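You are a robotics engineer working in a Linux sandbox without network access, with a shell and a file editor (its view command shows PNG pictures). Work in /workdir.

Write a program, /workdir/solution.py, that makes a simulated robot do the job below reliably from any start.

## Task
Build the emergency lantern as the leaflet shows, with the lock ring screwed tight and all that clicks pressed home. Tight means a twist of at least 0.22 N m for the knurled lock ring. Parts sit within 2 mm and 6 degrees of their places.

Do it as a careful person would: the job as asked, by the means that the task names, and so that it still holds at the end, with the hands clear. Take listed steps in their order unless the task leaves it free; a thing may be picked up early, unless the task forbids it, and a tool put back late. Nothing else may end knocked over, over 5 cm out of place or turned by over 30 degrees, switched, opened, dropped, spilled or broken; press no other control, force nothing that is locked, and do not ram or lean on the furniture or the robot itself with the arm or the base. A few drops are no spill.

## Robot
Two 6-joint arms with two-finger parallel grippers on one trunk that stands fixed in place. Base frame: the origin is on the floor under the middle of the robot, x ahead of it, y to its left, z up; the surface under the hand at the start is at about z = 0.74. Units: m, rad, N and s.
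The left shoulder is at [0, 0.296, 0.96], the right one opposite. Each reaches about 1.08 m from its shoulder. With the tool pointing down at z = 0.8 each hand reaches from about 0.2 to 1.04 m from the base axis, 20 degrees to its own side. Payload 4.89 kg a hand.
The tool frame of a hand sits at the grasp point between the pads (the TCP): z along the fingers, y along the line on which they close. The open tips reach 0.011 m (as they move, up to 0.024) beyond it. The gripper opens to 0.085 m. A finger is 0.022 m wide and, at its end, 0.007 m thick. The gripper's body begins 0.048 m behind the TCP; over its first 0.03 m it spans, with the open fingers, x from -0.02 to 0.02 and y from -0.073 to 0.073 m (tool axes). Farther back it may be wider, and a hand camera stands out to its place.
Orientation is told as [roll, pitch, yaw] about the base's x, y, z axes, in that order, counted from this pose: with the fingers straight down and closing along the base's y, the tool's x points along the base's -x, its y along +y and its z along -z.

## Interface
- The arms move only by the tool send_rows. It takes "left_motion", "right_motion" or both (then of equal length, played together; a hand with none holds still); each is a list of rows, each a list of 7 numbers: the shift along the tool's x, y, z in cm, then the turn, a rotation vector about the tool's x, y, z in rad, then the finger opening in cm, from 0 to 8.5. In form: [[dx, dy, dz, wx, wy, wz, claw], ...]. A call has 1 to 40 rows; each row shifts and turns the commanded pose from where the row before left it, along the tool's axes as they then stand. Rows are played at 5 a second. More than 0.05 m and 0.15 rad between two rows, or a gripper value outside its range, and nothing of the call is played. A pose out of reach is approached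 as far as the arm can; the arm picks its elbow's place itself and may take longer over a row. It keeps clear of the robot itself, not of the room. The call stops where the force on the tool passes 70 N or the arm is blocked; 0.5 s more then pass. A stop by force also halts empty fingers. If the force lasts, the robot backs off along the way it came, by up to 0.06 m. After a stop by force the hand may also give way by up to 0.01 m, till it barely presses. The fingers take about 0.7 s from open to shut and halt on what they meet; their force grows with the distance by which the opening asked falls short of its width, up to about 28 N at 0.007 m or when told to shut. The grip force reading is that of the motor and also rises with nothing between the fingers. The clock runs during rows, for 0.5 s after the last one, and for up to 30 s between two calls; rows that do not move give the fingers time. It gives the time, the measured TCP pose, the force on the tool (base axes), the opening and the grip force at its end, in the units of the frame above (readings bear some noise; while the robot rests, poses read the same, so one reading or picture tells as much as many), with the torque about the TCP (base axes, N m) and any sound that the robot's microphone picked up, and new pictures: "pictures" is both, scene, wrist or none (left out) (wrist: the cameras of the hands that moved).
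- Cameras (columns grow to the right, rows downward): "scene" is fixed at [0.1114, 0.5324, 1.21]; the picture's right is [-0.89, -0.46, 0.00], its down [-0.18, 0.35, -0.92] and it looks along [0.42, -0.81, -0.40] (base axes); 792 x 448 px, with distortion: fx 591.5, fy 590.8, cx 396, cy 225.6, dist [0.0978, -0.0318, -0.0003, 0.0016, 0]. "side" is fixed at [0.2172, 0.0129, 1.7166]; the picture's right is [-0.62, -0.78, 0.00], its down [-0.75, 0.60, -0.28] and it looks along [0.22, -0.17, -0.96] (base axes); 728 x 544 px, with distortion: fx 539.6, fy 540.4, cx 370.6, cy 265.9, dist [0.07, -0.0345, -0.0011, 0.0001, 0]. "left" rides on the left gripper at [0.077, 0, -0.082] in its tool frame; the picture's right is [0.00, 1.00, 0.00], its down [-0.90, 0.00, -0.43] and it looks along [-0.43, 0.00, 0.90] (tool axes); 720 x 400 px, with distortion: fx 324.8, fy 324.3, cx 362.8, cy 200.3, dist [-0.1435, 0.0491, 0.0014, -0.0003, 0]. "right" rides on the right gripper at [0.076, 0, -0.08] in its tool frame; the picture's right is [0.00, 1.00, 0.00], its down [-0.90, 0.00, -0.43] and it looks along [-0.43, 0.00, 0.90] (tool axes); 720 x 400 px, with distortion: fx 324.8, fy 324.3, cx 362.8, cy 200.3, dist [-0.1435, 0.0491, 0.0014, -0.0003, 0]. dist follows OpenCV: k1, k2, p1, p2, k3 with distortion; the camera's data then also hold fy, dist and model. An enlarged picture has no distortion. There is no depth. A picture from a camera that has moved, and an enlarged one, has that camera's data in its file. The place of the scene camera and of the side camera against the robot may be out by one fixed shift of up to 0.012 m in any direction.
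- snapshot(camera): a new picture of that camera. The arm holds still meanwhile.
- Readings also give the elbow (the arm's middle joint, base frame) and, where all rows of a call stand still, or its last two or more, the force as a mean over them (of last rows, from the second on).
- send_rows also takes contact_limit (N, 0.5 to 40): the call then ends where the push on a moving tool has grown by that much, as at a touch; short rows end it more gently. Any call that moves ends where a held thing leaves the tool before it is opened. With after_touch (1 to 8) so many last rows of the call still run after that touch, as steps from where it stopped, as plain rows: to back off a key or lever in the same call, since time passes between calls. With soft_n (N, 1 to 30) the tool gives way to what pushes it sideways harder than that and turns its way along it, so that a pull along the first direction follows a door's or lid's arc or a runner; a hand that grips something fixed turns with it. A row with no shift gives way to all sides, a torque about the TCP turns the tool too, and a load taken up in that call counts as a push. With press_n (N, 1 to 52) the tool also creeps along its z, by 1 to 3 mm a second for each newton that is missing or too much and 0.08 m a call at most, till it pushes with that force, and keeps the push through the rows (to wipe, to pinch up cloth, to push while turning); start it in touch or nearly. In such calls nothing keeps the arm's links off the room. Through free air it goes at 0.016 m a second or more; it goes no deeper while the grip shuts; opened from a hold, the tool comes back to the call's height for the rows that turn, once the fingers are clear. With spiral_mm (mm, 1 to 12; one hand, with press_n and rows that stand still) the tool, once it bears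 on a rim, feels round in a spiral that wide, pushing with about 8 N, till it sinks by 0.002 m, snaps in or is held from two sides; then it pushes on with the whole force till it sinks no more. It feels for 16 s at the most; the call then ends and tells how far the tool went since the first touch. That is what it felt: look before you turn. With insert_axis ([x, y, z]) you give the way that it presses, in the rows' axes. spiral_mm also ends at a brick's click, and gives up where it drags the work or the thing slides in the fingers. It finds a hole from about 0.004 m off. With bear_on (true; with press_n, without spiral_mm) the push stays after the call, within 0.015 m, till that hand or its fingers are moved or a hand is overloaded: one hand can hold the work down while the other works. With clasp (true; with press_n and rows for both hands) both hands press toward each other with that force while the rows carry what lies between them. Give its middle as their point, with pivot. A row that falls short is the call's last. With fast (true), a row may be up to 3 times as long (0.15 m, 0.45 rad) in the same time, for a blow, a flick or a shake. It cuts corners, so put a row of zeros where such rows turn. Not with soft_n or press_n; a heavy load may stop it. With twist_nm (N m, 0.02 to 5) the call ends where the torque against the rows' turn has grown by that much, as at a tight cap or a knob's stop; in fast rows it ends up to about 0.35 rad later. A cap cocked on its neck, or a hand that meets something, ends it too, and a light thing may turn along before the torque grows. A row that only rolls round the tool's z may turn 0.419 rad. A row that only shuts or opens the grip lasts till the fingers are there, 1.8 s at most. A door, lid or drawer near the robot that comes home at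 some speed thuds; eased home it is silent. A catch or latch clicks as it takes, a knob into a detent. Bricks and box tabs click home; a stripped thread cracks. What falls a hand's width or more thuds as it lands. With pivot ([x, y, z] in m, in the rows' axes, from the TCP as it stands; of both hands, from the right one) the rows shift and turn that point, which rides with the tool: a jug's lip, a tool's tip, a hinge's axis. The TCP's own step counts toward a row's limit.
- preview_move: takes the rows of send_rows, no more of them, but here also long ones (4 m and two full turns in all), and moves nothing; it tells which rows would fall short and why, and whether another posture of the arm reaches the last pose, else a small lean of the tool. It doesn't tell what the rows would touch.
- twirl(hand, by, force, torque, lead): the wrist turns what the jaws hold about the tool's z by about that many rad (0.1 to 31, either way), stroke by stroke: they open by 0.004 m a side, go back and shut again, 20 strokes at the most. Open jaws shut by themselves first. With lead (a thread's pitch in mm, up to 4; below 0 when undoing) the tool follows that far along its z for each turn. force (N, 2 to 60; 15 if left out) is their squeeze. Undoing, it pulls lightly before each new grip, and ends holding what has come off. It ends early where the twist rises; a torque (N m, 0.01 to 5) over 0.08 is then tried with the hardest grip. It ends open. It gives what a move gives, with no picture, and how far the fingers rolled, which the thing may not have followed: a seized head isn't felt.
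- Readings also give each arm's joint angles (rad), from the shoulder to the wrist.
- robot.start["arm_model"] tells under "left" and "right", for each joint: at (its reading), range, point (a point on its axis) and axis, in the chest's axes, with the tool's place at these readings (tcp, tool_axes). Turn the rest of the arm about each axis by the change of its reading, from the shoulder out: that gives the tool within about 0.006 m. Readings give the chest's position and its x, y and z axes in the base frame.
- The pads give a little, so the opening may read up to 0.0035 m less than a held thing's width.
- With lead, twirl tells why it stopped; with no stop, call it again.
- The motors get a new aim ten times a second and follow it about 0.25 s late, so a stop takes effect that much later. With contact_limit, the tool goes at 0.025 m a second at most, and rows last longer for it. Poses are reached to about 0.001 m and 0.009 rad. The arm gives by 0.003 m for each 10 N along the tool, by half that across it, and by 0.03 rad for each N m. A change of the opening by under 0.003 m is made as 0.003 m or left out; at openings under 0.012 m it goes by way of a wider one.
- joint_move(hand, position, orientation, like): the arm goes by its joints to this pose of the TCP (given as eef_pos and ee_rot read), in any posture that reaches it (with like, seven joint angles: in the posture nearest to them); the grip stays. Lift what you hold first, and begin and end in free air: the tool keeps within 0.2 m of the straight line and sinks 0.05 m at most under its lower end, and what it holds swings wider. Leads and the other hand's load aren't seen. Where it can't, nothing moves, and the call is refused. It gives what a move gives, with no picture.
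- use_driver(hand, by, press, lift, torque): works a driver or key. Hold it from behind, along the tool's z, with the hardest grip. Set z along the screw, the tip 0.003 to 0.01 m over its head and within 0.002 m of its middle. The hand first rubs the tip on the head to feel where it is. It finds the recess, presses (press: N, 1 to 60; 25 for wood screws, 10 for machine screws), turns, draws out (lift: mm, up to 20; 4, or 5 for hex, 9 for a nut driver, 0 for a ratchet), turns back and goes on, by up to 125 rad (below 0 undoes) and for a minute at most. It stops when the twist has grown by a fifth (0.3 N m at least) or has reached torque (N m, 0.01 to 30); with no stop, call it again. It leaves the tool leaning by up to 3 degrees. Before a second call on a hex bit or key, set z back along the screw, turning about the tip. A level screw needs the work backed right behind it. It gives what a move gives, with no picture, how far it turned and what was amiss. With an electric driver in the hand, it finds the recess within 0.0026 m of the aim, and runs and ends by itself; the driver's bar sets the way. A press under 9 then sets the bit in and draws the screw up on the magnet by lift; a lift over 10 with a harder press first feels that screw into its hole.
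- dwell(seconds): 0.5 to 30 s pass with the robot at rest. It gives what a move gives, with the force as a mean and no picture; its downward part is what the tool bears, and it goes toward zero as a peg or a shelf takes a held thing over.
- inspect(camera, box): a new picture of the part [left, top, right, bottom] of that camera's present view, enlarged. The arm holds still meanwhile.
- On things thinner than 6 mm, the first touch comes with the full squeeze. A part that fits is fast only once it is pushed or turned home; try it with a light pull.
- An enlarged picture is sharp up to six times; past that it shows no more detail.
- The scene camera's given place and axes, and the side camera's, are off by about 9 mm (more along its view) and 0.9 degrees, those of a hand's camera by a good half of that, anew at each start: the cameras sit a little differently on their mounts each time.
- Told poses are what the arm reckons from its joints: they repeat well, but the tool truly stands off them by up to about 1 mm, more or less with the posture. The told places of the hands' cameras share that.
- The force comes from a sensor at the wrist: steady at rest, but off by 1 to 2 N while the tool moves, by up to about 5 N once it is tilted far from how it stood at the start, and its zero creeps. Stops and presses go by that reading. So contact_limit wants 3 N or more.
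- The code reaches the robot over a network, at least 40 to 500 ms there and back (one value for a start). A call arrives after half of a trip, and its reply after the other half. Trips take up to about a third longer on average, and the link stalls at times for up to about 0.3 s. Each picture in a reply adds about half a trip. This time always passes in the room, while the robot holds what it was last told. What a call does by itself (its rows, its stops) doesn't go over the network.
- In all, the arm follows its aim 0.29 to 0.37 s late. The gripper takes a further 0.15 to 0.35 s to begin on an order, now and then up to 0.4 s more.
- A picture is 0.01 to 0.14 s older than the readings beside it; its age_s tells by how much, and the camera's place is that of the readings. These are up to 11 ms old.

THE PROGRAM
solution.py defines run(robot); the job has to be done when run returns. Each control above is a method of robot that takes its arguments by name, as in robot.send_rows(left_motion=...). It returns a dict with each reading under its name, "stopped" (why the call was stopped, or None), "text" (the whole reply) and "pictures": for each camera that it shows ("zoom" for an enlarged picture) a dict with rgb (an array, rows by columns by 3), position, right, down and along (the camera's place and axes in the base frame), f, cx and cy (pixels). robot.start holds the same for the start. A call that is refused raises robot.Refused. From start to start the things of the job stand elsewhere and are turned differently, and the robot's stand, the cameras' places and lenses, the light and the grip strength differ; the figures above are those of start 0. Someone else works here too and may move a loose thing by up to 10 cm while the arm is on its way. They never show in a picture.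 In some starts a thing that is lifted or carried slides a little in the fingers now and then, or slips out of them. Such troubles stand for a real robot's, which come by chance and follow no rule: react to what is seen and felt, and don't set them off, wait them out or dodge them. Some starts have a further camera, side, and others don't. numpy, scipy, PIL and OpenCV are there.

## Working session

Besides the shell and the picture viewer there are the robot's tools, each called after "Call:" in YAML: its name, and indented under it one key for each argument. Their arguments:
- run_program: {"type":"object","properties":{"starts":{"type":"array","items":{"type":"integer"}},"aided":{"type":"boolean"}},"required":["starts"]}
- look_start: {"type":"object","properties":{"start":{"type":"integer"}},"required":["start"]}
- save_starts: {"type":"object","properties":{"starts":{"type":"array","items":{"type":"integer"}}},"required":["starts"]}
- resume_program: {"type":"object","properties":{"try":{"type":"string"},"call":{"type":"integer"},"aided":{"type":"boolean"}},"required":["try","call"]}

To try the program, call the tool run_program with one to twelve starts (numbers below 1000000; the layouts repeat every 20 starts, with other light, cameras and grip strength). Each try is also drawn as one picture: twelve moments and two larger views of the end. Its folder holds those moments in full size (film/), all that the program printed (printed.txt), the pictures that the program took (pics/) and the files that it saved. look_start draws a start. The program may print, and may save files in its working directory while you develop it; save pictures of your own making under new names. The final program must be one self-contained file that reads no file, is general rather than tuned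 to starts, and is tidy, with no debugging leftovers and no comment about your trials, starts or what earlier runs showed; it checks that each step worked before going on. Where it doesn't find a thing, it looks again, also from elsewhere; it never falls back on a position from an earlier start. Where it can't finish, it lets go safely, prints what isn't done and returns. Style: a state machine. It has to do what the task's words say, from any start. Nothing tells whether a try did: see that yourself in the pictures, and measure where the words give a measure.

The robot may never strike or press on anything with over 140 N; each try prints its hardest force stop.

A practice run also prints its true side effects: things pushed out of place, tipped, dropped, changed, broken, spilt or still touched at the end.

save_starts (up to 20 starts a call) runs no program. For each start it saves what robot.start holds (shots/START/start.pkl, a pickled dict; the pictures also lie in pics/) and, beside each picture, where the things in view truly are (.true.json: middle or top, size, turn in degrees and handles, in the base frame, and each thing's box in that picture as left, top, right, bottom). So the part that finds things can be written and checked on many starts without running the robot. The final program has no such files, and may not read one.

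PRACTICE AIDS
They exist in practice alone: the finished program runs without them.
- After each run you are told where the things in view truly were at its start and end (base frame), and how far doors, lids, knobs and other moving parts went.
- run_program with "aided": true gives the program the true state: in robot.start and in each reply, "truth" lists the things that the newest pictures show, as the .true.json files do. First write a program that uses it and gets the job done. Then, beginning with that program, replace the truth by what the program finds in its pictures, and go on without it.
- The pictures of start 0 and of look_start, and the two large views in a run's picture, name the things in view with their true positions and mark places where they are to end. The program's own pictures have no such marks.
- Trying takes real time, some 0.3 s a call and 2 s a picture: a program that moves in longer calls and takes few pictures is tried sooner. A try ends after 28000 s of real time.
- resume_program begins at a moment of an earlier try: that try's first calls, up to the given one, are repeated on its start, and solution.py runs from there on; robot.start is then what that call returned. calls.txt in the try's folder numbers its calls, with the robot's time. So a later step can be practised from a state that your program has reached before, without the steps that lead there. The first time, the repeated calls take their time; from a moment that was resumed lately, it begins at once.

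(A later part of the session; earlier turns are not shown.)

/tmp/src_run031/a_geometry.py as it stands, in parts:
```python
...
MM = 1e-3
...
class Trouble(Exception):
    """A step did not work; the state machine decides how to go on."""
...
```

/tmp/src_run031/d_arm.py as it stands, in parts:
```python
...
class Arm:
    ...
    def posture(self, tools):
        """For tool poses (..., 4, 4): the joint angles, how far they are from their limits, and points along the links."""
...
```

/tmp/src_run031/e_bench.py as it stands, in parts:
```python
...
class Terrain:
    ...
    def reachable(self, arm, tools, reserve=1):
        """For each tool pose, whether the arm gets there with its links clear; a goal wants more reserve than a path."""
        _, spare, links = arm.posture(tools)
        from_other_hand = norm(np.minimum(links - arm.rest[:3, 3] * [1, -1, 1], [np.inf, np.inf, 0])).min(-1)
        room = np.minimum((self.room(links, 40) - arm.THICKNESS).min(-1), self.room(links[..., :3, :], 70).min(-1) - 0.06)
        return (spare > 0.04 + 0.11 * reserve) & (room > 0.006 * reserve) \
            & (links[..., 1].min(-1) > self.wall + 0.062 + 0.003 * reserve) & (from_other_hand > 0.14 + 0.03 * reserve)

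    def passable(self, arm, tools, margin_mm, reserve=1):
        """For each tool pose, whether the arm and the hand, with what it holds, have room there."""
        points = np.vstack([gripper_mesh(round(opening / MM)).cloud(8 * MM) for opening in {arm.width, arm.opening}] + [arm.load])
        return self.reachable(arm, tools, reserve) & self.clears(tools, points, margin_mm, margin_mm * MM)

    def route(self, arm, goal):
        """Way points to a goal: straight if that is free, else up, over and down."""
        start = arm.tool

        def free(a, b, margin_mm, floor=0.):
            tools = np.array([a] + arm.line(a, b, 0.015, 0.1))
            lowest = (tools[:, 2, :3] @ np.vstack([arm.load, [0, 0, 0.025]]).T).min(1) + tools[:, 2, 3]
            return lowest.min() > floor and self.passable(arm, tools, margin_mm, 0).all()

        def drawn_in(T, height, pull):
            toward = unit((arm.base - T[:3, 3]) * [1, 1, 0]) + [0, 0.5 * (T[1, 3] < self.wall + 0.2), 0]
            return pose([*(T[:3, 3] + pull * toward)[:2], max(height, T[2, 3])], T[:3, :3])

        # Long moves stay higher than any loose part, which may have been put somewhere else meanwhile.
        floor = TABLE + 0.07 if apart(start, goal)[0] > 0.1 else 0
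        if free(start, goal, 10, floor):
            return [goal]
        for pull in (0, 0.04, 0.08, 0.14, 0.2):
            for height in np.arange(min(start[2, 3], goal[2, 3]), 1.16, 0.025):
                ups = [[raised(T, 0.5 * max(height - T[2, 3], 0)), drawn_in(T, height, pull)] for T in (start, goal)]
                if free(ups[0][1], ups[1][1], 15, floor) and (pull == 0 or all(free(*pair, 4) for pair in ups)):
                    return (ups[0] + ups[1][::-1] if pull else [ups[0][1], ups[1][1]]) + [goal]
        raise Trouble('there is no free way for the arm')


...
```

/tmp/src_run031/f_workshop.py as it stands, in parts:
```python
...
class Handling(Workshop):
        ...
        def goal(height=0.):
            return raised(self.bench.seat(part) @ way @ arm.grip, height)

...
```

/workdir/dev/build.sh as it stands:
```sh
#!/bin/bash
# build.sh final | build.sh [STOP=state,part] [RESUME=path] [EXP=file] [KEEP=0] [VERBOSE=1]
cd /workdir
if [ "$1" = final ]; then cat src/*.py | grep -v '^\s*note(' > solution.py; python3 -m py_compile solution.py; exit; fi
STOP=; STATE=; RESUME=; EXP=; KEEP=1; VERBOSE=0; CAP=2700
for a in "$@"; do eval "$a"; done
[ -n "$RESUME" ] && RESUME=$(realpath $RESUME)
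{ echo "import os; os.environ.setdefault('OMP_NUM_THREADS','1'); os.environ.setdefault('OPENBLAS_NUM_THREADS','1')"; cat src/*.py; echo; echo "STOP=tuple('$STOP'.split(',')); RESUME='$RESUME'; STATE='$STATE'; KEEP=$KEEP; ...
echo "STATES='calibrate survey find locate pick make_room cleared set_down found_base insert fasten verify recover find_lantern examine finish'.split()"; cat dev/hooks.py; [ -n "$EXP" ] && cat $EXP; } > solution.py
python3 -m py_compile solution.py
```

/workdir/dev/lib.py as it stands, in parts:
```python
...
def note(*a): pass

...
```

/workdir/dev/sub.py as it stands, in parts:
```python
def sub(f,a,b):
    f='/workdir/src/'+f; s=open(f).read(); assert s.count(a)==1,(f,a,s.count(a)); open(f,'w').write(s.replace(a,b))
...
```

View /tmp/a.png

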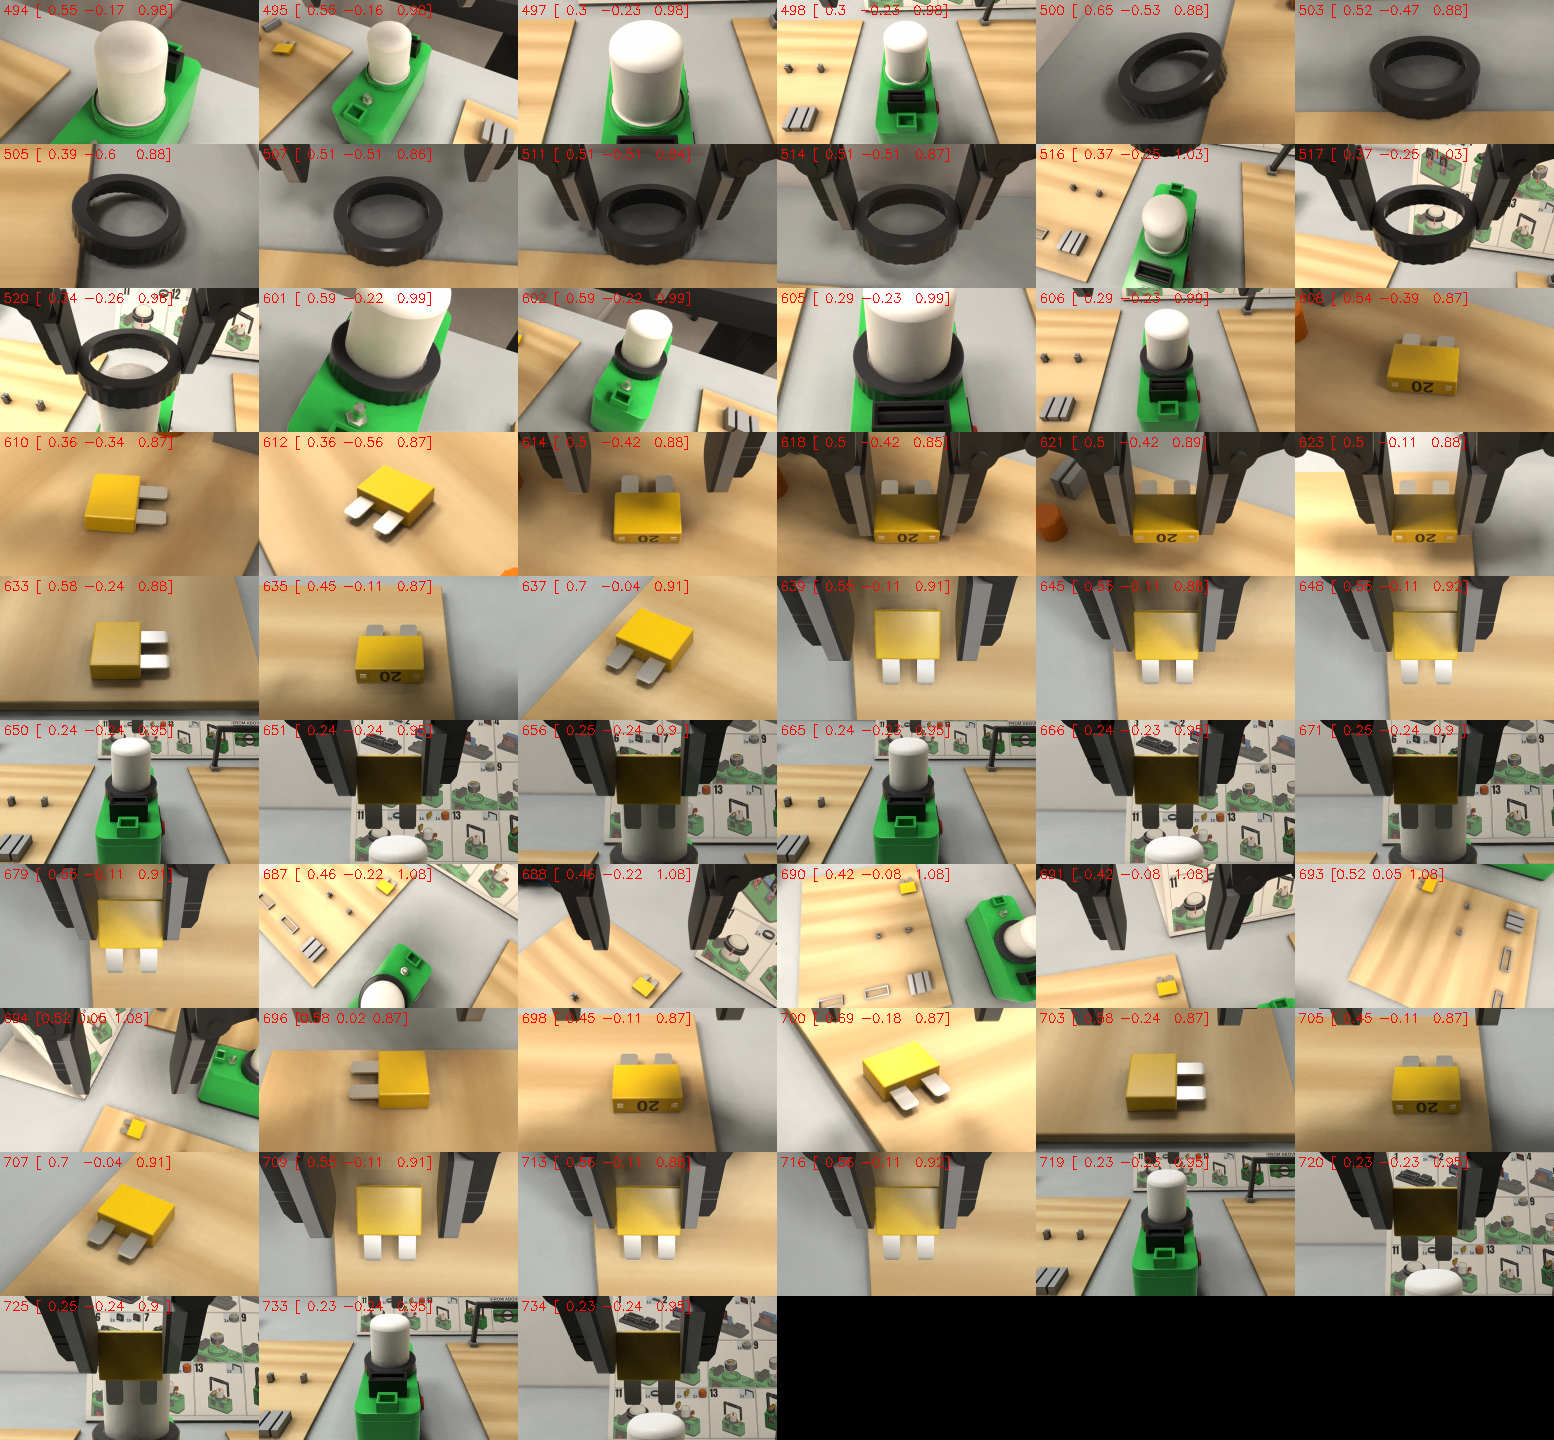

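```bash
cd /workdir && cat > /tmp/fix4.py <<'EOF'
exec(open('/workdir/dev/sub.py').read())
sub('e_bench.py','''        return (spare > 0.04 + 0.11 * reserve) & (room > 0.006 * reserve) \\''','''        return (spare > max(0.04 + 0.11 * reserve, 0)) & (room > 0.006 * reserve) \\''')
sub('e_bench.py','''    def route(self, arm, goal):
        """Way points to a goal: straight if that is free, else up, over and down."""
        start = arm.tool
''','''    def route(self, arm, goal):
        """Way points to a goal. A hand lands only about where it is sent, so it may have to start from a little past its limits."""
        way = self.way(arm, goal, 0) or self.way(arm, goal, -1)
        if not way:
            raise Trouble('there is no free way for the arm')
        return way

    def way(self, arm, goal, reserve):
        """Straight if that is free, else up, over and down; None if no such way is free."""
        start = arm.tool
        note('lenient', f'{self.reachable(arm, np.array([start, goal]), 0)} wall {(arm.posture(start)[2][:, 1].min() - self.wall - 0.062) / MM:.1f}') if reserve else 0
''')
sub('e_bench.py','self.passable(arm, tools, margin_mm, 0).all()','self.passable(arm, tools, margin_mm, reserve).all()')
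sub('e_bench.py','''                    return (ups[0] + ups[1][::-1] if pull else [ups[0][1], ups[1][1]]) + [goal]
        raise Trouble('there is no free way for the arm')
''','''                    return (ups[0] + ups[1][::-1] if pull else [ups[0][1], ups[1][1]]) + [goal]
        return None
''')
EOF
python3 /tmp/fix4.py && dev/build.sh CAP=3300 && python3 /tmp/r325.py 2>&1 | tail -3
```

```text
15 [ True] 3
18 [ True] 3
21 [ True] 3
```

Call:
run_program:
  starts: [323,325,330,331,332,333,334,335,336,337]
  aided: true

```text
start 323: the program ran to its end; ended at 2203 s after 900 calls; force stops 0; side effects: none; picture: runs/032_start323/film.png
truly, at the start (base frame, m): lantern chassis middle [0.546, -0.246, 0.755], turned -95.0 degrees; blue battery block middle [0.445, -0.02, 0.764], turned -96.0 degrees; red driver card middle [0.492, -0.068, 0.767], turned -90.0 degrees; rocker switch panel middle [0.434, 0.078, 0.762], turned 108.0 degrees; charging jack panel middle [0.547, -0.057, 0.762], turned 170.0 degrees; finned diode block middle [0.363, -0.38, 0.757], turned -90.0 degrees; lamp reflector middle [0.47, -0.377, 0.755], turned -90.0 degrees; white diffuser dome middle [0.483, -0.447, 0.773], turned -176.0 degrees; lantern relay middle [0.367, -0.142, 0.757], turned -70.0 degrees; slotted lantern shell middle [0.617, -0.08, 0.775], turned -83.0 degrees; lantern deck middle [0.56, -0.457, 0.762], turned -90.0 degrees; knurled lock ring middle [0.516, -0.595, 0.75], turned 169.0 degrees; orange dimmer knob middle [0.44, -0.52, 0.753], turned 85.0 degrees; yellow lantern fuse middle [0.427, -0.449, 0.75], turned -158.0 degrees; lantern handle middle [0.625, -0.457, 0.794], turned -90.0 degrees; lantern body parts board middle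 [0.505, -0.023, 0.75], turned -90.0 degrees
truly, at the end (base frame, m): lantern chassis middle [0.435, -0.23, 0.755], turned 1.0 degrees; blue battery block middle [0.408, -0.22, 0.771], turned 1.0 degrees; red driver card middle [0.408, -0.241, 0.774], turned 1.0 degrees; rocker switch panel middle [0.405, -0.257, 0.79], turned 1.0 degrees; charging jack panel middle [0.465, -0.256, 0.79], turned 1.0 degrees; finned diode block middle [0.435, -0.23, 0.827], turned -85.0 degrees; lamp reflector middle [0.435, -0.231, 0.841], turned -43.0 degrees; white diffuser dome middle [0.435, -0.231, 0.848], turned -143.0 degrees; lantern relay middle [0.47, -0.222, 0.773], turned 1.0 degrees; slotted lantern shell middle [0.435, -0.23, 0.777], turned 1.0 degrees; lantern deck middle [0.435, -0.23, 0.817], turned 1.0 degrees; knurled lock ring middle [0.435, -0.23, 0.821], turned -99.0 degrees; orange dimmer knob middle [0.44, -0.52, 0.753], turned 85.0 degrees; yellow lantern fuse middle [0.585, -0.248, 0.744], turned 86.0 degrees; lantern handle middle [0.625, -0.457, 0.794], turned -90.0 degrees; lantern lamp parts board middle [0.505, -0.457, 0.75], turned -90.0 degrees
pick: the chassis is not where it was
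pick: the chassis is not where it was
insert: the jack is not where it was
pick: there is no free way for the arm
set_down: the fuse is not where it was
insert: the fuse does not go into its seat
insert: the fuse does not go into its seat
insert: the fuse does not go into its seat
insert: the fuse does not go into its seat
insert: the fuse does not go into its seat
Not fitted: fuse, knob, handle

start 325: the program ran to its end; ended at 1554 s after 658 calls; force stops 0; side effects: none; picture: runs/032_start325/film.png
truly, at the start (base frame, m): lantern chassis middle [0.498, -0.139, 0.755], turned -45.0 degrees; blue battery block middle [0.495, 0.132, 0.764], turned -90.0 degrees; red driver card middle [0.492, 0.032, 0.767], turned -90.0 degrees; rocker switch panel middle [0.411, 0.142, 0.762], turned -90.0 degrees; charging jack panel middle [0.422, 0.039, 0.762], turned 31.0 degrees; finned diode block middle [0.382, -0.236, 0.757], turned -5.0 degrees; lamp reflector middle [0.44, -0.275, 0.755], turned 101.0 degrees; white diffuser dome middle [0.597, -0.48, 0.772], turned -65.0 degrees; lantern relay middle [0.612, -0.046, 0.757], turned -25.0 degrees; slotted lantern shell middle [0.605, 0.078, 0.775], turned -7.0 degrees; lantern deck middle [0.56, -0.357, 0.762], turned -90.0 degrees; knurled lock ring middle [0.466, -0.384, 0.752], turned -69.0 degrees; orange dimmer knob middle [0.397, -0.357, 0.753], turned -90.0 degrees; yellow lantern fuse middle [0.527, -0.478, 0.746], turned -86.0 degrees; lantern handle middle [0.625, -0.357, 0.794], turned -90.0 degrees; lantern body parts board middle [0.505, 0.077, 0.75], turned -90.0 degrees
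truly, at the end (base frame, m): lantern chassis middle [0.435, -0.13, 0.755], turned 1.0 degrees; blue battery block middle [0.409, -0.119, 0.771], turned 1.0 degrees; red driver card middle [0.409, -0.141, 0.774], turned 1.0 degrees; rocker switch panel middle [0.405, -0.158, 0.79], turned 1.0 degrees; charging jack panel middle [0.465, -0.156, 0.79], turned 1.0 degrees; finned diode block middle [0.434, -0.13, 0.827], turned 28.0 degrees; lamp reflector middle [0.434, -0.13, 0.841], turned 114.0 degrees; white diffuser dome middle [0.435, -0.13, 0.848], turned 33.0 degrees; lantern relay middle [0.47, -0.123, 0.773], turned 1.0 degrees; slotted lantern shell middle [0.435, -0.13, 0.777], turned 1.0 degrees; lantern deck middle [0.435, -0.13, 0.817], turned 1.0 degrees; knurled lock ring middle [0.435, -0.13, 0.821], turned -40.0 degrees; orange dimmer knob middle [0.477, -0.129, 0.824], turned -80.0 degrees; yellow lantern fuse middle [0.392, -0.13, 0.832], turned -179.0 degrees; lantern handle middle [0.435, -0.13, 0.863], turned 1.0 degrees; lantern lamp parts board middle [0.505, -0.357, 0.75], turned -90.0 degrees
The lantern is built.

start 330: the program ran to its end; ended at 1519 s after 630 calls; force stops 0; side effects: none; picture: runs/032_start330/film.png
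truly, at the start (base frame, m): lantern chassis middle [0.615, -0.189, 0.755], turned 48.0 degrees; blue battery block middle [0.582, 0.102, 0.764], turned -58.0 degrees; red driver card middle [0.594, -0.023, 0.767], turned -90.0 degrees; rocker switch panel middle [0.527, 0.108, 0.762], turned 163.0 degrees; charging jack panel middle [0.536, 0.023, 0.762], turned 45.0 degrees; finned diode block middle [0.521, -0.341, 0.759], turned -20.0 degrees; lamp reflector middle [0.484, -0.281, 0.753], turned 104.0 degrees; white diffuser dome middle [0.592, -0.348, 0.773], turned 172.0 degrees; lantern relay middle [0.488, 0.003, 0.758], turned -149.0 degrees; slotted lantern shell middle [0.706, -0.017, 0.775], turned 119.0 degrees; lantern deck middle [0.66, -0.407, 0.762], turned -90.0 degrees; knurled lock ring middle [0.598, -0.537, 0.75], turned 121.0 degrees; orange dimmer knob middle [0.598, -0.437, 0.753], turned 120.0 degrees; yellow lantern fuse middle [0.532, -0.447, 0.75], turned -106.0 degrees; lantern handle middle [0.725, -0.407, 0.794], turned -90.0 degrees; lantern lamp parts board middle [0.605, -0.407, 0.75], turned -90.0 degrees
truly, at the end (base frame, m): lantern chassis middle [0.536, -0.183, 0.755], turned 1.0 degrees; blue battery block middle [0.51, -0.172, 0.771], turned 1.0 degrees; red driver card middle [0.51, -0.194, 0.774], turned 1.0 degrees; rocker switch panel middle [0.507, -0.21, 0.79], turned 1.0 degrees; charging jack panel middle [0.567, -0.208, 0.79], turned 1.0 degrees; finned diode block middle [0.536, -0.182, 0.827], turned 10.0 degrees; lamp reflector middle [0.536, -0.182, 0.841], turned 120.0 degrees; white diffuser dome middle [0.536, -0.182, 0.848], turned -164.0 degrees; lantern relay middle [0.572, -0.175, 0.773],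 turned 1.0 degrees; slotted lantern shell middle [0.536, -0.183, 0.777], turned 1.0 degrees; lantern deck middle [0.536, -0.183, 0.817], turned 1.0 degrees; knurled lock ring middle [0.536, -0.183, 0.821], turned -144.0 degrees; orange dimmer knob middle [0.578, -0.182, 0.824], turned 115.0 degrees; yellow lantern fuse middle [0.493, -0.183, 0.832], turned -179.0 degrees; lantern handle middle [0.536, -0.183, 0.863], turned 1.0 degrees
fasten: stopped in row 1 (right hand): the held thing left the tool; the commanded pose is now the measured one
The lantern is built.

start 331: the program ran to its end; ended at 1801 s after 815 calls; force stops 0; side effects: none; picture: runs/032_start331/film.png
truly, at the start (base frame, m): lantern chassis middle [0.655, -0.166, 0.755], turned -7.0 degrees; blue battery block middle [0.668, 0.134, 0.764], turned 22.0 degrees; red driver card middle [0.592, -0.018, 0.767], turned -90.0 degrees; rocker switch panel middle [0.54, 0.078, 0.762], turned 141.0 degrees; charging jack panel middle [0.6, 0.157, 0.749], turned 126.0 degrees; finned diode block middle [0.489, -0.294, 0.759], turned 6.0 degrees; lamp reflector middle [0.57, -0.327, 0.755], turned -90.0 degrees; white diffuser dome middle [0.582, -0.397, 0.773], turned 38.0 degrees; lantern relay middle [0.511, -0.098, 0.757], turned 19.0 degrees; slotted lantern shell middle [0.691, -0.029, 0.775], turned -24.0 degrees; lantern deck middle [0.66, -0.407, 0.762], turned -90.0 degrees; knurled lock ring middle [0.509, -0.537, 0.75], turned 108.0 degrees; orange dimmer knob middle [0.515, -0.44, 0.753], turned -141.0 degrees; yellow lantern fuse middle [0.584, -0.542, 0.744], turned 14.0 degrees; lantern handle middle [0.725, -0.407, 0.794], turned -90.0 degrees;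 lantern body parts board middle [0.605, 0.027, 0.75], turned -90.0 degrees
truly, at the end (base frame, m): lantern chassis middle [0.533, -0.181, 0.755], turned 0.0 degrees; blue battery block middle [0.508, -0.169, 0.771], turned 0.0 degrees; red driver card middle [0.507, -0.191, 0.774], turned 0.0 degrees; rocker switch panel middle [0.503, -0.207, 0.79], turned 0.0 degrees; charging jack panel middle [0.563, -0.206, 0.79], turned 0.0 degrees; finned diode block middle [0.533, -0.18, 0.827], turned 21.0 degrees; lamp reflector middle [0.533, -0.18, 0.841], turned -38.0 degrees; white diffuser dome middle [0.533, -0.18, 0.848], turned 71.0 degrees; lantern relay middle [0.569, -0.173, 0.773], turned 180.0 degrees; slotted lantern shell middle [0.533, -0.181, 0.777], turned 0.0 degrees; lantern deck middle [0.533, -0.181, 0.817], turned 0.0 degrees; knurled lock ring middle [0.533, -0.181, 0.821], turned -156.0 degrees; orange dimmer knob middle [0.575, -0.181, 0.824], turned 170.0 degrees; yellow lantern fuse middle [0.49, -0.181, 0.832], turned 180.0 degrees; lantern handle middle [0.533, -0.181, 0.863], turned 0.0 degrees
pick: the battery is not where it was
insert: the card is not where it was
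The lantern is built.

start 332: the program ran to its end; ended at 1543 s after 661 calls; force stops 0; side effects: none; picture: runs/032_start332/film.png
truly, at the start (base frame, m): lantern chassis middle [0.808, -0.14, 0.755], turned -98.0 degrees; blue battery block middle [0.861, 0.027, 0.764], turned -129.0 degrees; red driver card middle [0.792, 0.032, 0.767], turned -90.0 degrees; rocker switch panel middle [0.741, 0.186, 0.762], turned -53.0 degrees; charging jack panel middle [0.798, 0.138, 0.762], turned 141.0 degrees; finned diode block middle [0.707, -0.257, 0.759], turned 13.0 degrees; lamp reflector middle [0.77, -0.277, 0.755], turned -90.0 degrees; white diffuser dome middle [0.77, -0.349, 0.773], turned -90.0 degrees; lantern relay middle [0.689, -0.031, 0.758], turned 72.0 degrees; slotted lantern shell middle [0.894, 0.145, 0.775], turned -73.0 degrees; lantern deck middle [0.86, -0.357, 0.762], turned -90.0 degrees; knurled lock ring middle [0.806, -0.475, 0.752], turned 176.0 degrees; orange dimmer knob middle [0.697, -0.357, 0.753], turned -90.0 degrees; yellow lantern fuse middle [0.87, -0.473, 0.75], turned -84.0 degrees; lantern handle middle [0.925, -0.357, 0.794], turned -90.0 degrees; lantern lamp parts board middle [0.805, -0.357, 0.75], turned -90.0 degrees
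truly, at the end (base frame, m): lantern chassis middle [0.734, -0.13, 0.755], turned 0.0 degrees; blue battery block middle [0.708, -0.119, 0.771], turned 0.0 degrees; red driver card middle [0.708, -0.141, 0.774], turned 0.0 degrees; rocker switch panel middle [0.704, -0.157, 0.79], turned 0.0 degrees; charging jack panel middle [0.764, -0.155, 0.79], turned 0.0 degrees; finned diode block middle [0.734, -0.129, 0.827], turned 24.0 degrees; lamp reflector middle [0.734, -0.129, 0.841], turned -118.0 degrees; white diffuser dome middle [0.734, -0.129, 0.848], turned -78.0 degrees; lantern relay middle [0.77, -0.122, 0.773], turned -180.0 degrees; slotted lantern shell middle [0.734, -0.13, 0.777], turned 0.0 degrees; lantern deck middle [0.734, -0.13, 0.817], turned 0.0 degrees; knurled lock ring middle [0.734, -0.13, 0.821], turned -93.0 degrees; orange dimmer knob middle [0.776, -0.13, 0.824], turned -86.0 degrees; yellow lantern fuse middle [0.691, -0.13, 0.832], turned -180.0 degrees; lantern handle middle [0.734, -0.13, 0.863], turned 0.0 degrees
The lantern is built.

start 333: the program crashed; ended at 2765 s after 692 calls; force stops 0; side effects: lantern sink on the floor; picture: runs/032_start333/film.png
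truly, at the start (base frame, m): lantern chassis middle [0.611, -0.144, 0.755], turned -76.0 degrees; blue battery block middle [0.627, 0.171, 0.764], turned 170.0 degrees; red driver card middle [0.542, 0.032, 0.767], turned -90.0 degrees; rocker switch panel middle [0.5, 0.106, 0.762], turned -122.0 degrees; charging jack panel middle [0.593, 0.065, 0.762], turned 15.0 degrees; finned diode block middle [0.445, -0.257, 0.759], turned 79.0 degrees; lamp reflector middle [0.52, -0.277, 0.755], turned -90.0 degrees; white diffuser dome middle [0.52, -0.349, 0.773], turned -90.0 degrees; lantern relay middle [0.419, 0.184, 0.758], turned 32.0 degrees; slotted lantern shell middle [0.656, 0.0, 0.775], turned 174.0 degrees; lantern deck middle [0.61, -0.357, 0.762], turned -90.0 degrees; knurled lock ring middle [0.492, -0.473, 0.752], turned 157.0 degrees; orange dimmer knob middle [0.492, -0.41, 0.753], turned 2.0 degrees; yellow lantern fuse middle [0.65, -0.486, 0.747], turned -123.0 degrees; lantern handle middle [0.675, -0.357, 0.794], turned -90.0 degrees; lantern lamp parts board middle [0.555, -0.357, 0.75], turned -90.0 degrees
truly, at the end (base frame, m): lantern chassis middle [0.485, -0.129, 0.755], turned 0.0 degrees; blue battery block middle [0.458, -0.119, 0.771], turned 0.0 degrees; red driver card middle [0.458, -0.141, 0.774], turned 0.0 degrees; rocker switch panel middle [0.454, -0.156, 0.79], turned 0.0 degrees; charging jack panel middle [0.515, -0.155, 0.79], turned 1.0 degrees; finned diode block middle [0.533, 1.375, 0.017], turned 46.0 degrees; lamp reflector middle [0.52, -0.277, 0.755], turned -90.0 degrees; white diffuser dome middle [0.52, -0.349, 0.773], turned -90.0 degrees; lantern relay middle [0.52, -0.122, 0.773], turned 0.0 degrees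; slotted lantern shell middle [0.485, -0.129, 0.777], turned 1.0 degrees; lantern deck middle [0.485, -0.129, 0.817], turned 1.0 degrees; knurled lock ring middle [0.492, -0.473, 0.752], turned 157.0 degrees; orange dimmer knob middle [0.492, -0.41, 0.753], turned 2.0 degrees; yellow lantern fuse middle [0.65, -0.486, 0.747], turned -123.0 degrees; lantern handle middle [0.675, -0.357, 0.794], turned -90.0 degrees; lantern body parts board middle [0.555, 0.077, 0.75], turned -90.0 degrees
insert: the diode is not where it was
dev cap

start 334: the program ran to its end; ended at 1612 s after 745 calls; force stops 0; side effects: none; picture: runs/032_start334/film.png
truly, at the start (base frame, m): lantern chassis middle [0.608, -0.249, 0.755], turned 92.0 degrees; blue battery block middle [0.561, 0.096, 0.763], turned 129.0 degrees; red driver card middle [0.542, -0.07, 0.767], turned -89.0 degrees; rocker switch panel middle [0.473, 0.11, 0.748], turned 25.0 degrees; charging jack panel middle [0.559, -0.016, 0.762], turned -28.0 degrees; finned diode block middle [0.457, -0.386, 0.759], turned -95.0 degrees; lamp reflector middle [0.474, -0.332, 0.753], turned 167.0 degrees; white diffuser dome middle [0.539, -0.427, 0.773], turned 173.0 degrees; lantern relay middle [0.484, -0.129, 0.758], turned 158.0 degrees; slotted lantern shell middle [0.683, -0.087, 0.773], turned 86.0 degrees; lantern deck middle [0.614, -0.469, 0.762], turned -95.0 degrees; knurled lock ring middle [0.522, -0.56, 0.752], turned -109.0 degrees; orange dimmer knob middle [0.45, -0.489, 0.753], turned 63.0 degrees; yellow lantern fuse middle [0.446, -0.525, 0.764], turned -95.0 degrees; lantern handle middle [0.679, -0.474, 0.794], turned -95.0 degrees; lantern lamp parts board middle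 [0.559, -0.464, 0.75], turned -95.0 degrees
truly, at the end (base frame, m): lantern chassis middle [0.485, -0.235, 0.755], turned 0.0 degrees; blue battery block middle [0.46, -0.224, 0.771], turned 0.0 degrees; red driver card middle [0.459, -0.246, 0.774], turned 0.0 degrees; rocker switch panel middle [0.455, -0.262, 0.79], turned 0.0 degrees; charging jack panel middle [0.515, -0.261, 0.79], turned 0.0 degrees; finned diode block middle [0.485, -0.235, 0.827], turned -118.0 degrees; lamp reflector middle [0.486, -0.236, 0.841], turned 96.0 degrees; white diffuser dome middle [0.485, -0.235, 0.848], turned -162.0 degrees; lantern relay middle [0.521, -0.228, 0.773], turned 0.0 degrees; slotted lantern shell middle [0.485, -0.235, 0.777], turned 0.0 degrees; lantern deck middle [0.485, -0.235, 0.817], turned 0.0 degrees; knurled lock ring middle [0.485, -0.235, 0.821], turned -82.0 degrees; orange dimmer knob middle [0.527, -0.235, 0.824], turned -176.0 degrees; yellow lantern fuse middle [0.442, -0.235, 0.832], turned 0.0 degrees; lantern handle middle [0.485, -0.235, 0.863], turned 0.0 degrees
pick: the card is not where it was
insert: the card is not where it was
insert: the jack is not where it was
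The lantern is built.

start 335: the program ran to its end; ended at 1050 s after 459 calls; force stops 0; side effects: none; picture: runs/032_start335/film.png
truly, at the start (base frame, m): lantern chassis middle [0.567, -0.208, 0.755], turned 16.0 degrees; blue battery block middle [0.56, 0.087, 0.764], turned -108.0 degrees; red driver card middle [0.488, -0.066, 0.767], turned -85.0 degrees; rocker switch panel middle [0.43, 0.057, 0.762], turned 4.0 degrees; charging jack panel middle [0.372, 0.077, 0.762], turned 24.0 degrees; finned diode block middle [0.363, -0.548, 0.757], turned -32.0 degrees; lamp reflector middle [0.369, -0.33, 0.753], turned 176.0 degrees; white diffuser dome middle [0.478, -0.448, 0.773], turned 83.0 degrees; lantern relay middle [0.451, -0.096, 0.758], turned 104.0 degrees; slotted lantern shell middle [0.573, -0.055, 0.775], turned -54.0 degrees; lantern deck middle [0.56, -0.457, 0.762], turned -90.0 degrees; knurled lock ring middle [0.628, -0.573, 0.75], turned -177.0 degrees; orange dimmer knob middle [0.496, -0.549, 0.753], turned -135.0 degrees; yellow lantern fuse middle [0.367, -0.607, 0.744], turned 157.0 degrees; lantern handle middle [0.625, -0.457, 0.794], turned -90.0 degrees; lantern lamp parts board middle [0.505, -0.457, 0.75], turned -90.0 degrees
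truly, at the end (base frame, m): lantern chassis middle [0.431, -0.228, 0.755], turned 0.0 degrees; blue battery block middle [0.405, -0.217, 0.771], turned 0.0 degrees; red driver card middle [0.404, -0.239, 0.774], turned 0.0 degrees; rocker switch panel middle [0.4, -0.255, 0.79], turned 0.0 degrees; charging jack panel middle [0.461, -0.254, 0.79], turned 0.0 degrees; finned diode block middle [0.431, -0.228, 0.827], turned -15.0 degrees; lamp reflector middle [0.43, -0.228, 0.841], turned -116.0 degrees; white diffuser dome middle [0.431, -0.228, 0.848], turned 119.0 degrees; lantern relay middle [0.467, -0.221, 0.773], turned -180.0 degrees; slotted lantern shell middle [0.431, -0.228, 0.777], turned 0.0 degrees; lantern deck middle [0.431, -0.228, 0.817], turned 0.0 degrees; knurled lock ring middle [0.627, -0.574, 0.75], turned -177.0 degrees; orange dimmer knob middle [0.496, -0.549, 0.753], turned -135.0 degrees; yellow lantern fuse middle [0.367, -0.607, 0.744], turned 157.0 degrees; lantern handle middle [0.625, -0.457, 0.794], turned -90.0 degrees; lantern lamp parts board middle [0.505, -0.457, 0.75], turned -90.0 degrees
pick: there is no free way for the arm
find: there is no free way for the arm
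find: there is no free way for the arm
set_down: there is no free way for the arm
set_down: there is no free way for the arm
set_down: there is no free way for the arm
set_down: there is no free way for the arm
set_down: there is no free way for the arm
set_down: there is no free way for the arm
set_down: there is no free way for the arm
set_down: there is no free way for the arm
set_down: there is no free way for the arm
finish: there is no free way for the arm
finish: there is no free way for the arm
Not fitted: ring, fuse, knob, handle

start 336: the program ran to its end; ended at 1563 s after 659 calls; force stops 0; side effects: none; picture: runs/032_start336/film.png
truly, at the start (base frame, m): lantern chassis middle [0.761, -0.131, 0.755], turned -15.0 degrees; blue battery block middle [0.591, 0.169, 0.764], turned 67.0 degrees; red driver card middle [0.692, 0.032, 0.767], turned -90.0 degrees; rocker switch panel middle [0.642, 0.188, 0.762], turned -133.0 degrees; charging jack panel middle [0.635, 0.07, 0.762], turned -157.0 degrees; finned diode block middle [0.578, -0.303, 0.759], turned -54.0 degrees; lamp reflector middle [0.565, -0.23, 0.752], turned -119.0 degrees; white diffuser dome middle [0.682, -0.304, 0.773], turned 42.0 degrees; lantern relay middle [0.559, -0.039, 0.754], turned -74.0 degrees; slotted lantern shell middle [0.813, 0.109, 0.775], turned 49.0 degrees; lantern deck middle [0.76, -0.357, 0.762], turned -90.0 degrees; knurled lock ring middle [0.663, -0.49, 0.75], turned -128.0 degrees; orange dimmer knob middle [0.622, -0.415, 0.753], turned 13.0 degrees; yellow lantern fuse middle [0.685, -0.412, 0.75], turned 128.0 degrees; lantern handle middle [0.825, -0.357, 0.794], turned -90.0 degrees; lantern lamp parts board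 middle [0.705, -0.357, 0.75], turned -90.0 degrees
truly, at the end (base frame, m): lantern chassis middle [0.635, -0.13, 0.755], turned 0.0 degrees; blue battery block middle [0.608, -0.118, 0.771], turned 0.0 degrees; red driver card middle [0.609, -0.141, 0.774], turned 0.0 degrees; rocker switch panel middle [0.605, -0.156, 0.79], turned 0.0 degrees; charging jack panel middle [0.665, -0.156, 0.79], turned 0.0 degrees; finned diode block middle [0.635, -0.13, 0.827], turned -33.0 degrees; lamp reflector middle [0.635, -0.13, 0.841], turned -97.0 degrees; white diffuser dome middle [0.634, -0.13, 0.848], turned 65.0 degrees; lantern relay middle [0.671, -0.122, 0.773], turned 0.0 degrees; slotted lantern shell middle [0.635, -0.13, 0.777], turned 0.0 degrees; lantern deck middle [0.635, -0.13, 0.817], turned 0.0 degrees; knurled lock ring middle [0.635, -0.13, 0.821], turned -38.0 degrees; orange dimmer knob middle [0.677, -0.13, 0.824], turned -24.0 degrees; yellow lantern fuse middle [0.592, -0.13, 0.832], turned -180.0 degrees; lantern handle middle [0.635, -0.13, 0.863], turned 0.0 degrees
The lantern is built.

start 337: the program ran to its end; ended at 1441 s after 666 calls; force stops 0; side effects: none; picture: runs/032_start337/film.png
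truly, at the start (base frame, m): lantern chassis middle [0.663, -0.244, 0.755], turned 180.0 degrees; blue battery block middle [0.666, 0.102, 0.762], turned 38.0 degrees; red driver card middle [0.642, -0.068, 0.767], turned -90.0 degrees; rocker switch panel middle [0.561, 0.042, 0.762], turned -90.0 degrees; charging jack panel middle [0.609, -0.024, 0.762], turned 73.0 degrees; finned diode block middle [0.557, -0.334, 0.757], turned 33.0 degrees; lamp reflector middle [0.62, -0.377, 0.755], turned -90.0 degrees; white diffuser dome middle [0.555, -0.595, 0.77], turned 95.0 degrees; lantern relay middle [0.602, -0.099, 0.758], turned -23.0 degrees; slotted lantern shell middle [0.757, -0.035, 0.775], turned 51.0 degrees; lantern deck middle [0.71, -0.457, 0.762], turned -90.0 degrees; knurled lock ring middle [0.558, -0.453, 0.752], turned -175.0 degrees; orange dimmer knob middle [0.615, -0.477, 0.753], turned -69.0 degrees; yellow lantern fuse middle [0.737, -0.559, 0.75], turned -132.0 degrees; lantern handle middle [0.775, -0.457, 0.794], turned -90.0 degrees; lantern lamp parts board middle [0.655, -0.457, 0.75], turned -90.0 degrees
truly, at the end (base frame, m): lantern chassis middle [0.585, -0.23, 0.755], turned 0.0 degrees; blue battery block middle [0.559, -0.22, 0.771], turned 0.0 degrees; red driver card middle [0.559, -0.241, 0.774], turned 0.0 degrees; rocker switch panel middle [0.555, -0.257, 0.79], turned 0.0 degrees; charging jack panel middle [0.615, -0.256, 0.79], turned 0.0 degrees; finned diode block middle [0.585, -0.231, 0.827], turned -32.0 degrees; lamp reflector middle [0.585, -0.231, 0.841], turned -77.0 degrees; white diffuser dome middle [0.585, -0.231, 0.848], turned 174.0 degrees; lantern relay middle [0.621, -0.223, 0.773], turned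 0.0 degrees; slotted lantern shell middle [0.585, -0.23, 0.777], turned 0.0 degrees; lantern deck middle [0.585, -0.23, 0.817], turned 0.0 degrees; knurled lock ring middle [0.585, -0.23, 0.821], turned -166.0 degrees; orange dimmer knob middle [0.627, -0.23, 0.824], turned -57.0 degrees; yellow lantern fuse middle [0.542, -0.23, 0.832], turned 180.0 degrees; lantern handle middle [0.585, -0.23, 0.863], turned 0.0 degrees
The lantern is built.
```

```bash
cd /workdir; grep -H lenient runs/032_start*/log.txt | cut -d/ -f2- | sed 's/.log.txt//' | cut -c1-100 | head -30; echo; awk '/== locate ring/{f=1} f' runs/032_start335/log.txt | cut -c1-170 | head -48
```

```text
032_start323:[387] lenient [False  True] wall 7.3
032_start335:[272] lenient [False  True] wall 6.9
032_start335:[273] lenient [False  True] wall 7.2
032_start335:[274] lenient [False  True] wall 7.3
032_start335:[446] lenient [False  True] wall 7.2
032_start335:[447] lenient [False  True] wall 7.2
032_start335:[448] lenient [False False] wall 7.0
032_start335:[449] lenient [False False] wall 7.2
032_start335:[450] lenient [False False] wall 7.1
032_start335:[451] lenient [False False] wall 7.1
032_start335:[452] lenient [False False] wall 7.3
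032_start335:[453] lenient [False False] wall 7.3
032_start335:[454] lenient [False False] wall 7.1
032_start335:[455] lenient [False False] wall 7.4
032_start335:[459] lenient [False  True] wall 6.7

[430] == locate ring clock 964 real 1127 cpu 110 rss 274
[437] locate ring 0.54  terr [1 0 0] tilt 8/8 yaw -161/-177.0
[437] == pick ring clock 987 real 1151 cpu 118 rss 365
[437] plan right shift cost 1.2 w 58 gap 7/7 tilt 7/15 grip [ 1.5 -8.9 24.7]
[439] refit ring 0.64 moved [-0.2 -0.1 0 0 0 0.2] terr [0 0 0] tilt 8/8 yaw -161/-177.0
[439] outline 0.92
[441] reach off [-0.3 -0.1 -0.6] [0.1 0.3 0.2] F [0 0 1] w 72.0 
[442] closed off [-0.2 -0.2 -0.3] [0.1 0.1 0.1] F [0 0 2] w 57.7 
[443] taken ring 0.00  terr [0 -1 -1] tilt 7/8 yaw -161/-177.0
[446] imprint 0.74 0.74 0.0px [0. 0. 0.] 0.0
[446] held ring 0.00  terr [0 0 0] tilt 7/8 yaw -161/-177.0
[446] == set_down ring clock 1012 real 1177 cpu 121 rss 368
[446] lenient [False  True] wall 7.2
[446] PRINT set_down: there is no free way for the arm
[446] == recover ring clock 1012 real 1178 cpu 122 rss 368
[447] == set_down ring clock 1015 real 1181 cpu 122 rss 368
[447] lenient [False  True] wall 7.2
[447] PRINT set_down: there is no free way for the arm
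[447] == recover ring clock 1015 real 1182 cpu 123 rss 368
[448] == set_down ring clock 1018 real 1185 cpu 123 rss 368
[448] lenient [False False] wall 7.0
[448] PRINT set_down: there is no free way for the arm
[448] == recover ring clock 1018 real 1185 cpu 123 rss 368
[449] == set_down ring clock 1020 real 1187 cpu 124 rss 368
[449] lenient [False False] wall 7.2
[449] PRINT set_down: there is no free way for the arm
[449] == recover ring clock 1020 real 1188 cpu 124 rss 368
[450] == set_down ring clock 1022 real 1191 cpu 124 rss 368
[450] lenient [False False] wall 7.1
[450] PRINT set_down: there is no free way for the arm
[450] == recover ring clock 1022 real 1192 cpu 125 rss 368
[451] == set_down ring clock 1024 real 1194 cpu 125 rss 368
[451] lenient [False False] wall 7.1
[451] PRINT set_down: there is no free way for the arm
[451] == recover ring clock 1024 real 1195 cpu 125 rss 368
[452] == set_down ring clock 1026 real 1198 cpu 125 rss 368
[452] lenient [False False] wall 7.3
[452] PRINT set_down: there is no free way for the arm
[452] == recover ring clock 1026 real 1199 cpu 126 rss 368
[453] == set_down ring clock 1029 real 1202 cpu 126 rss 368
[453] lenient [False False] wall 7.3
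[453] PRINT set_down: there is no free way for the arm
[453] == recover ring clock 1029 real 1202 cpu 126 rss 368
[454] == set_down ring clock 1031 real 1204 cpu 127 rss 368
[454] lenient [False False] wall 7.1
[454] PRINT set_down: there is no free way for the arm
[454] == recover ring clock 1031 real 1205 cpu 127 rss 368
[455] == finish ring clock 1033 real 1207 cpu 127 rss 368
```

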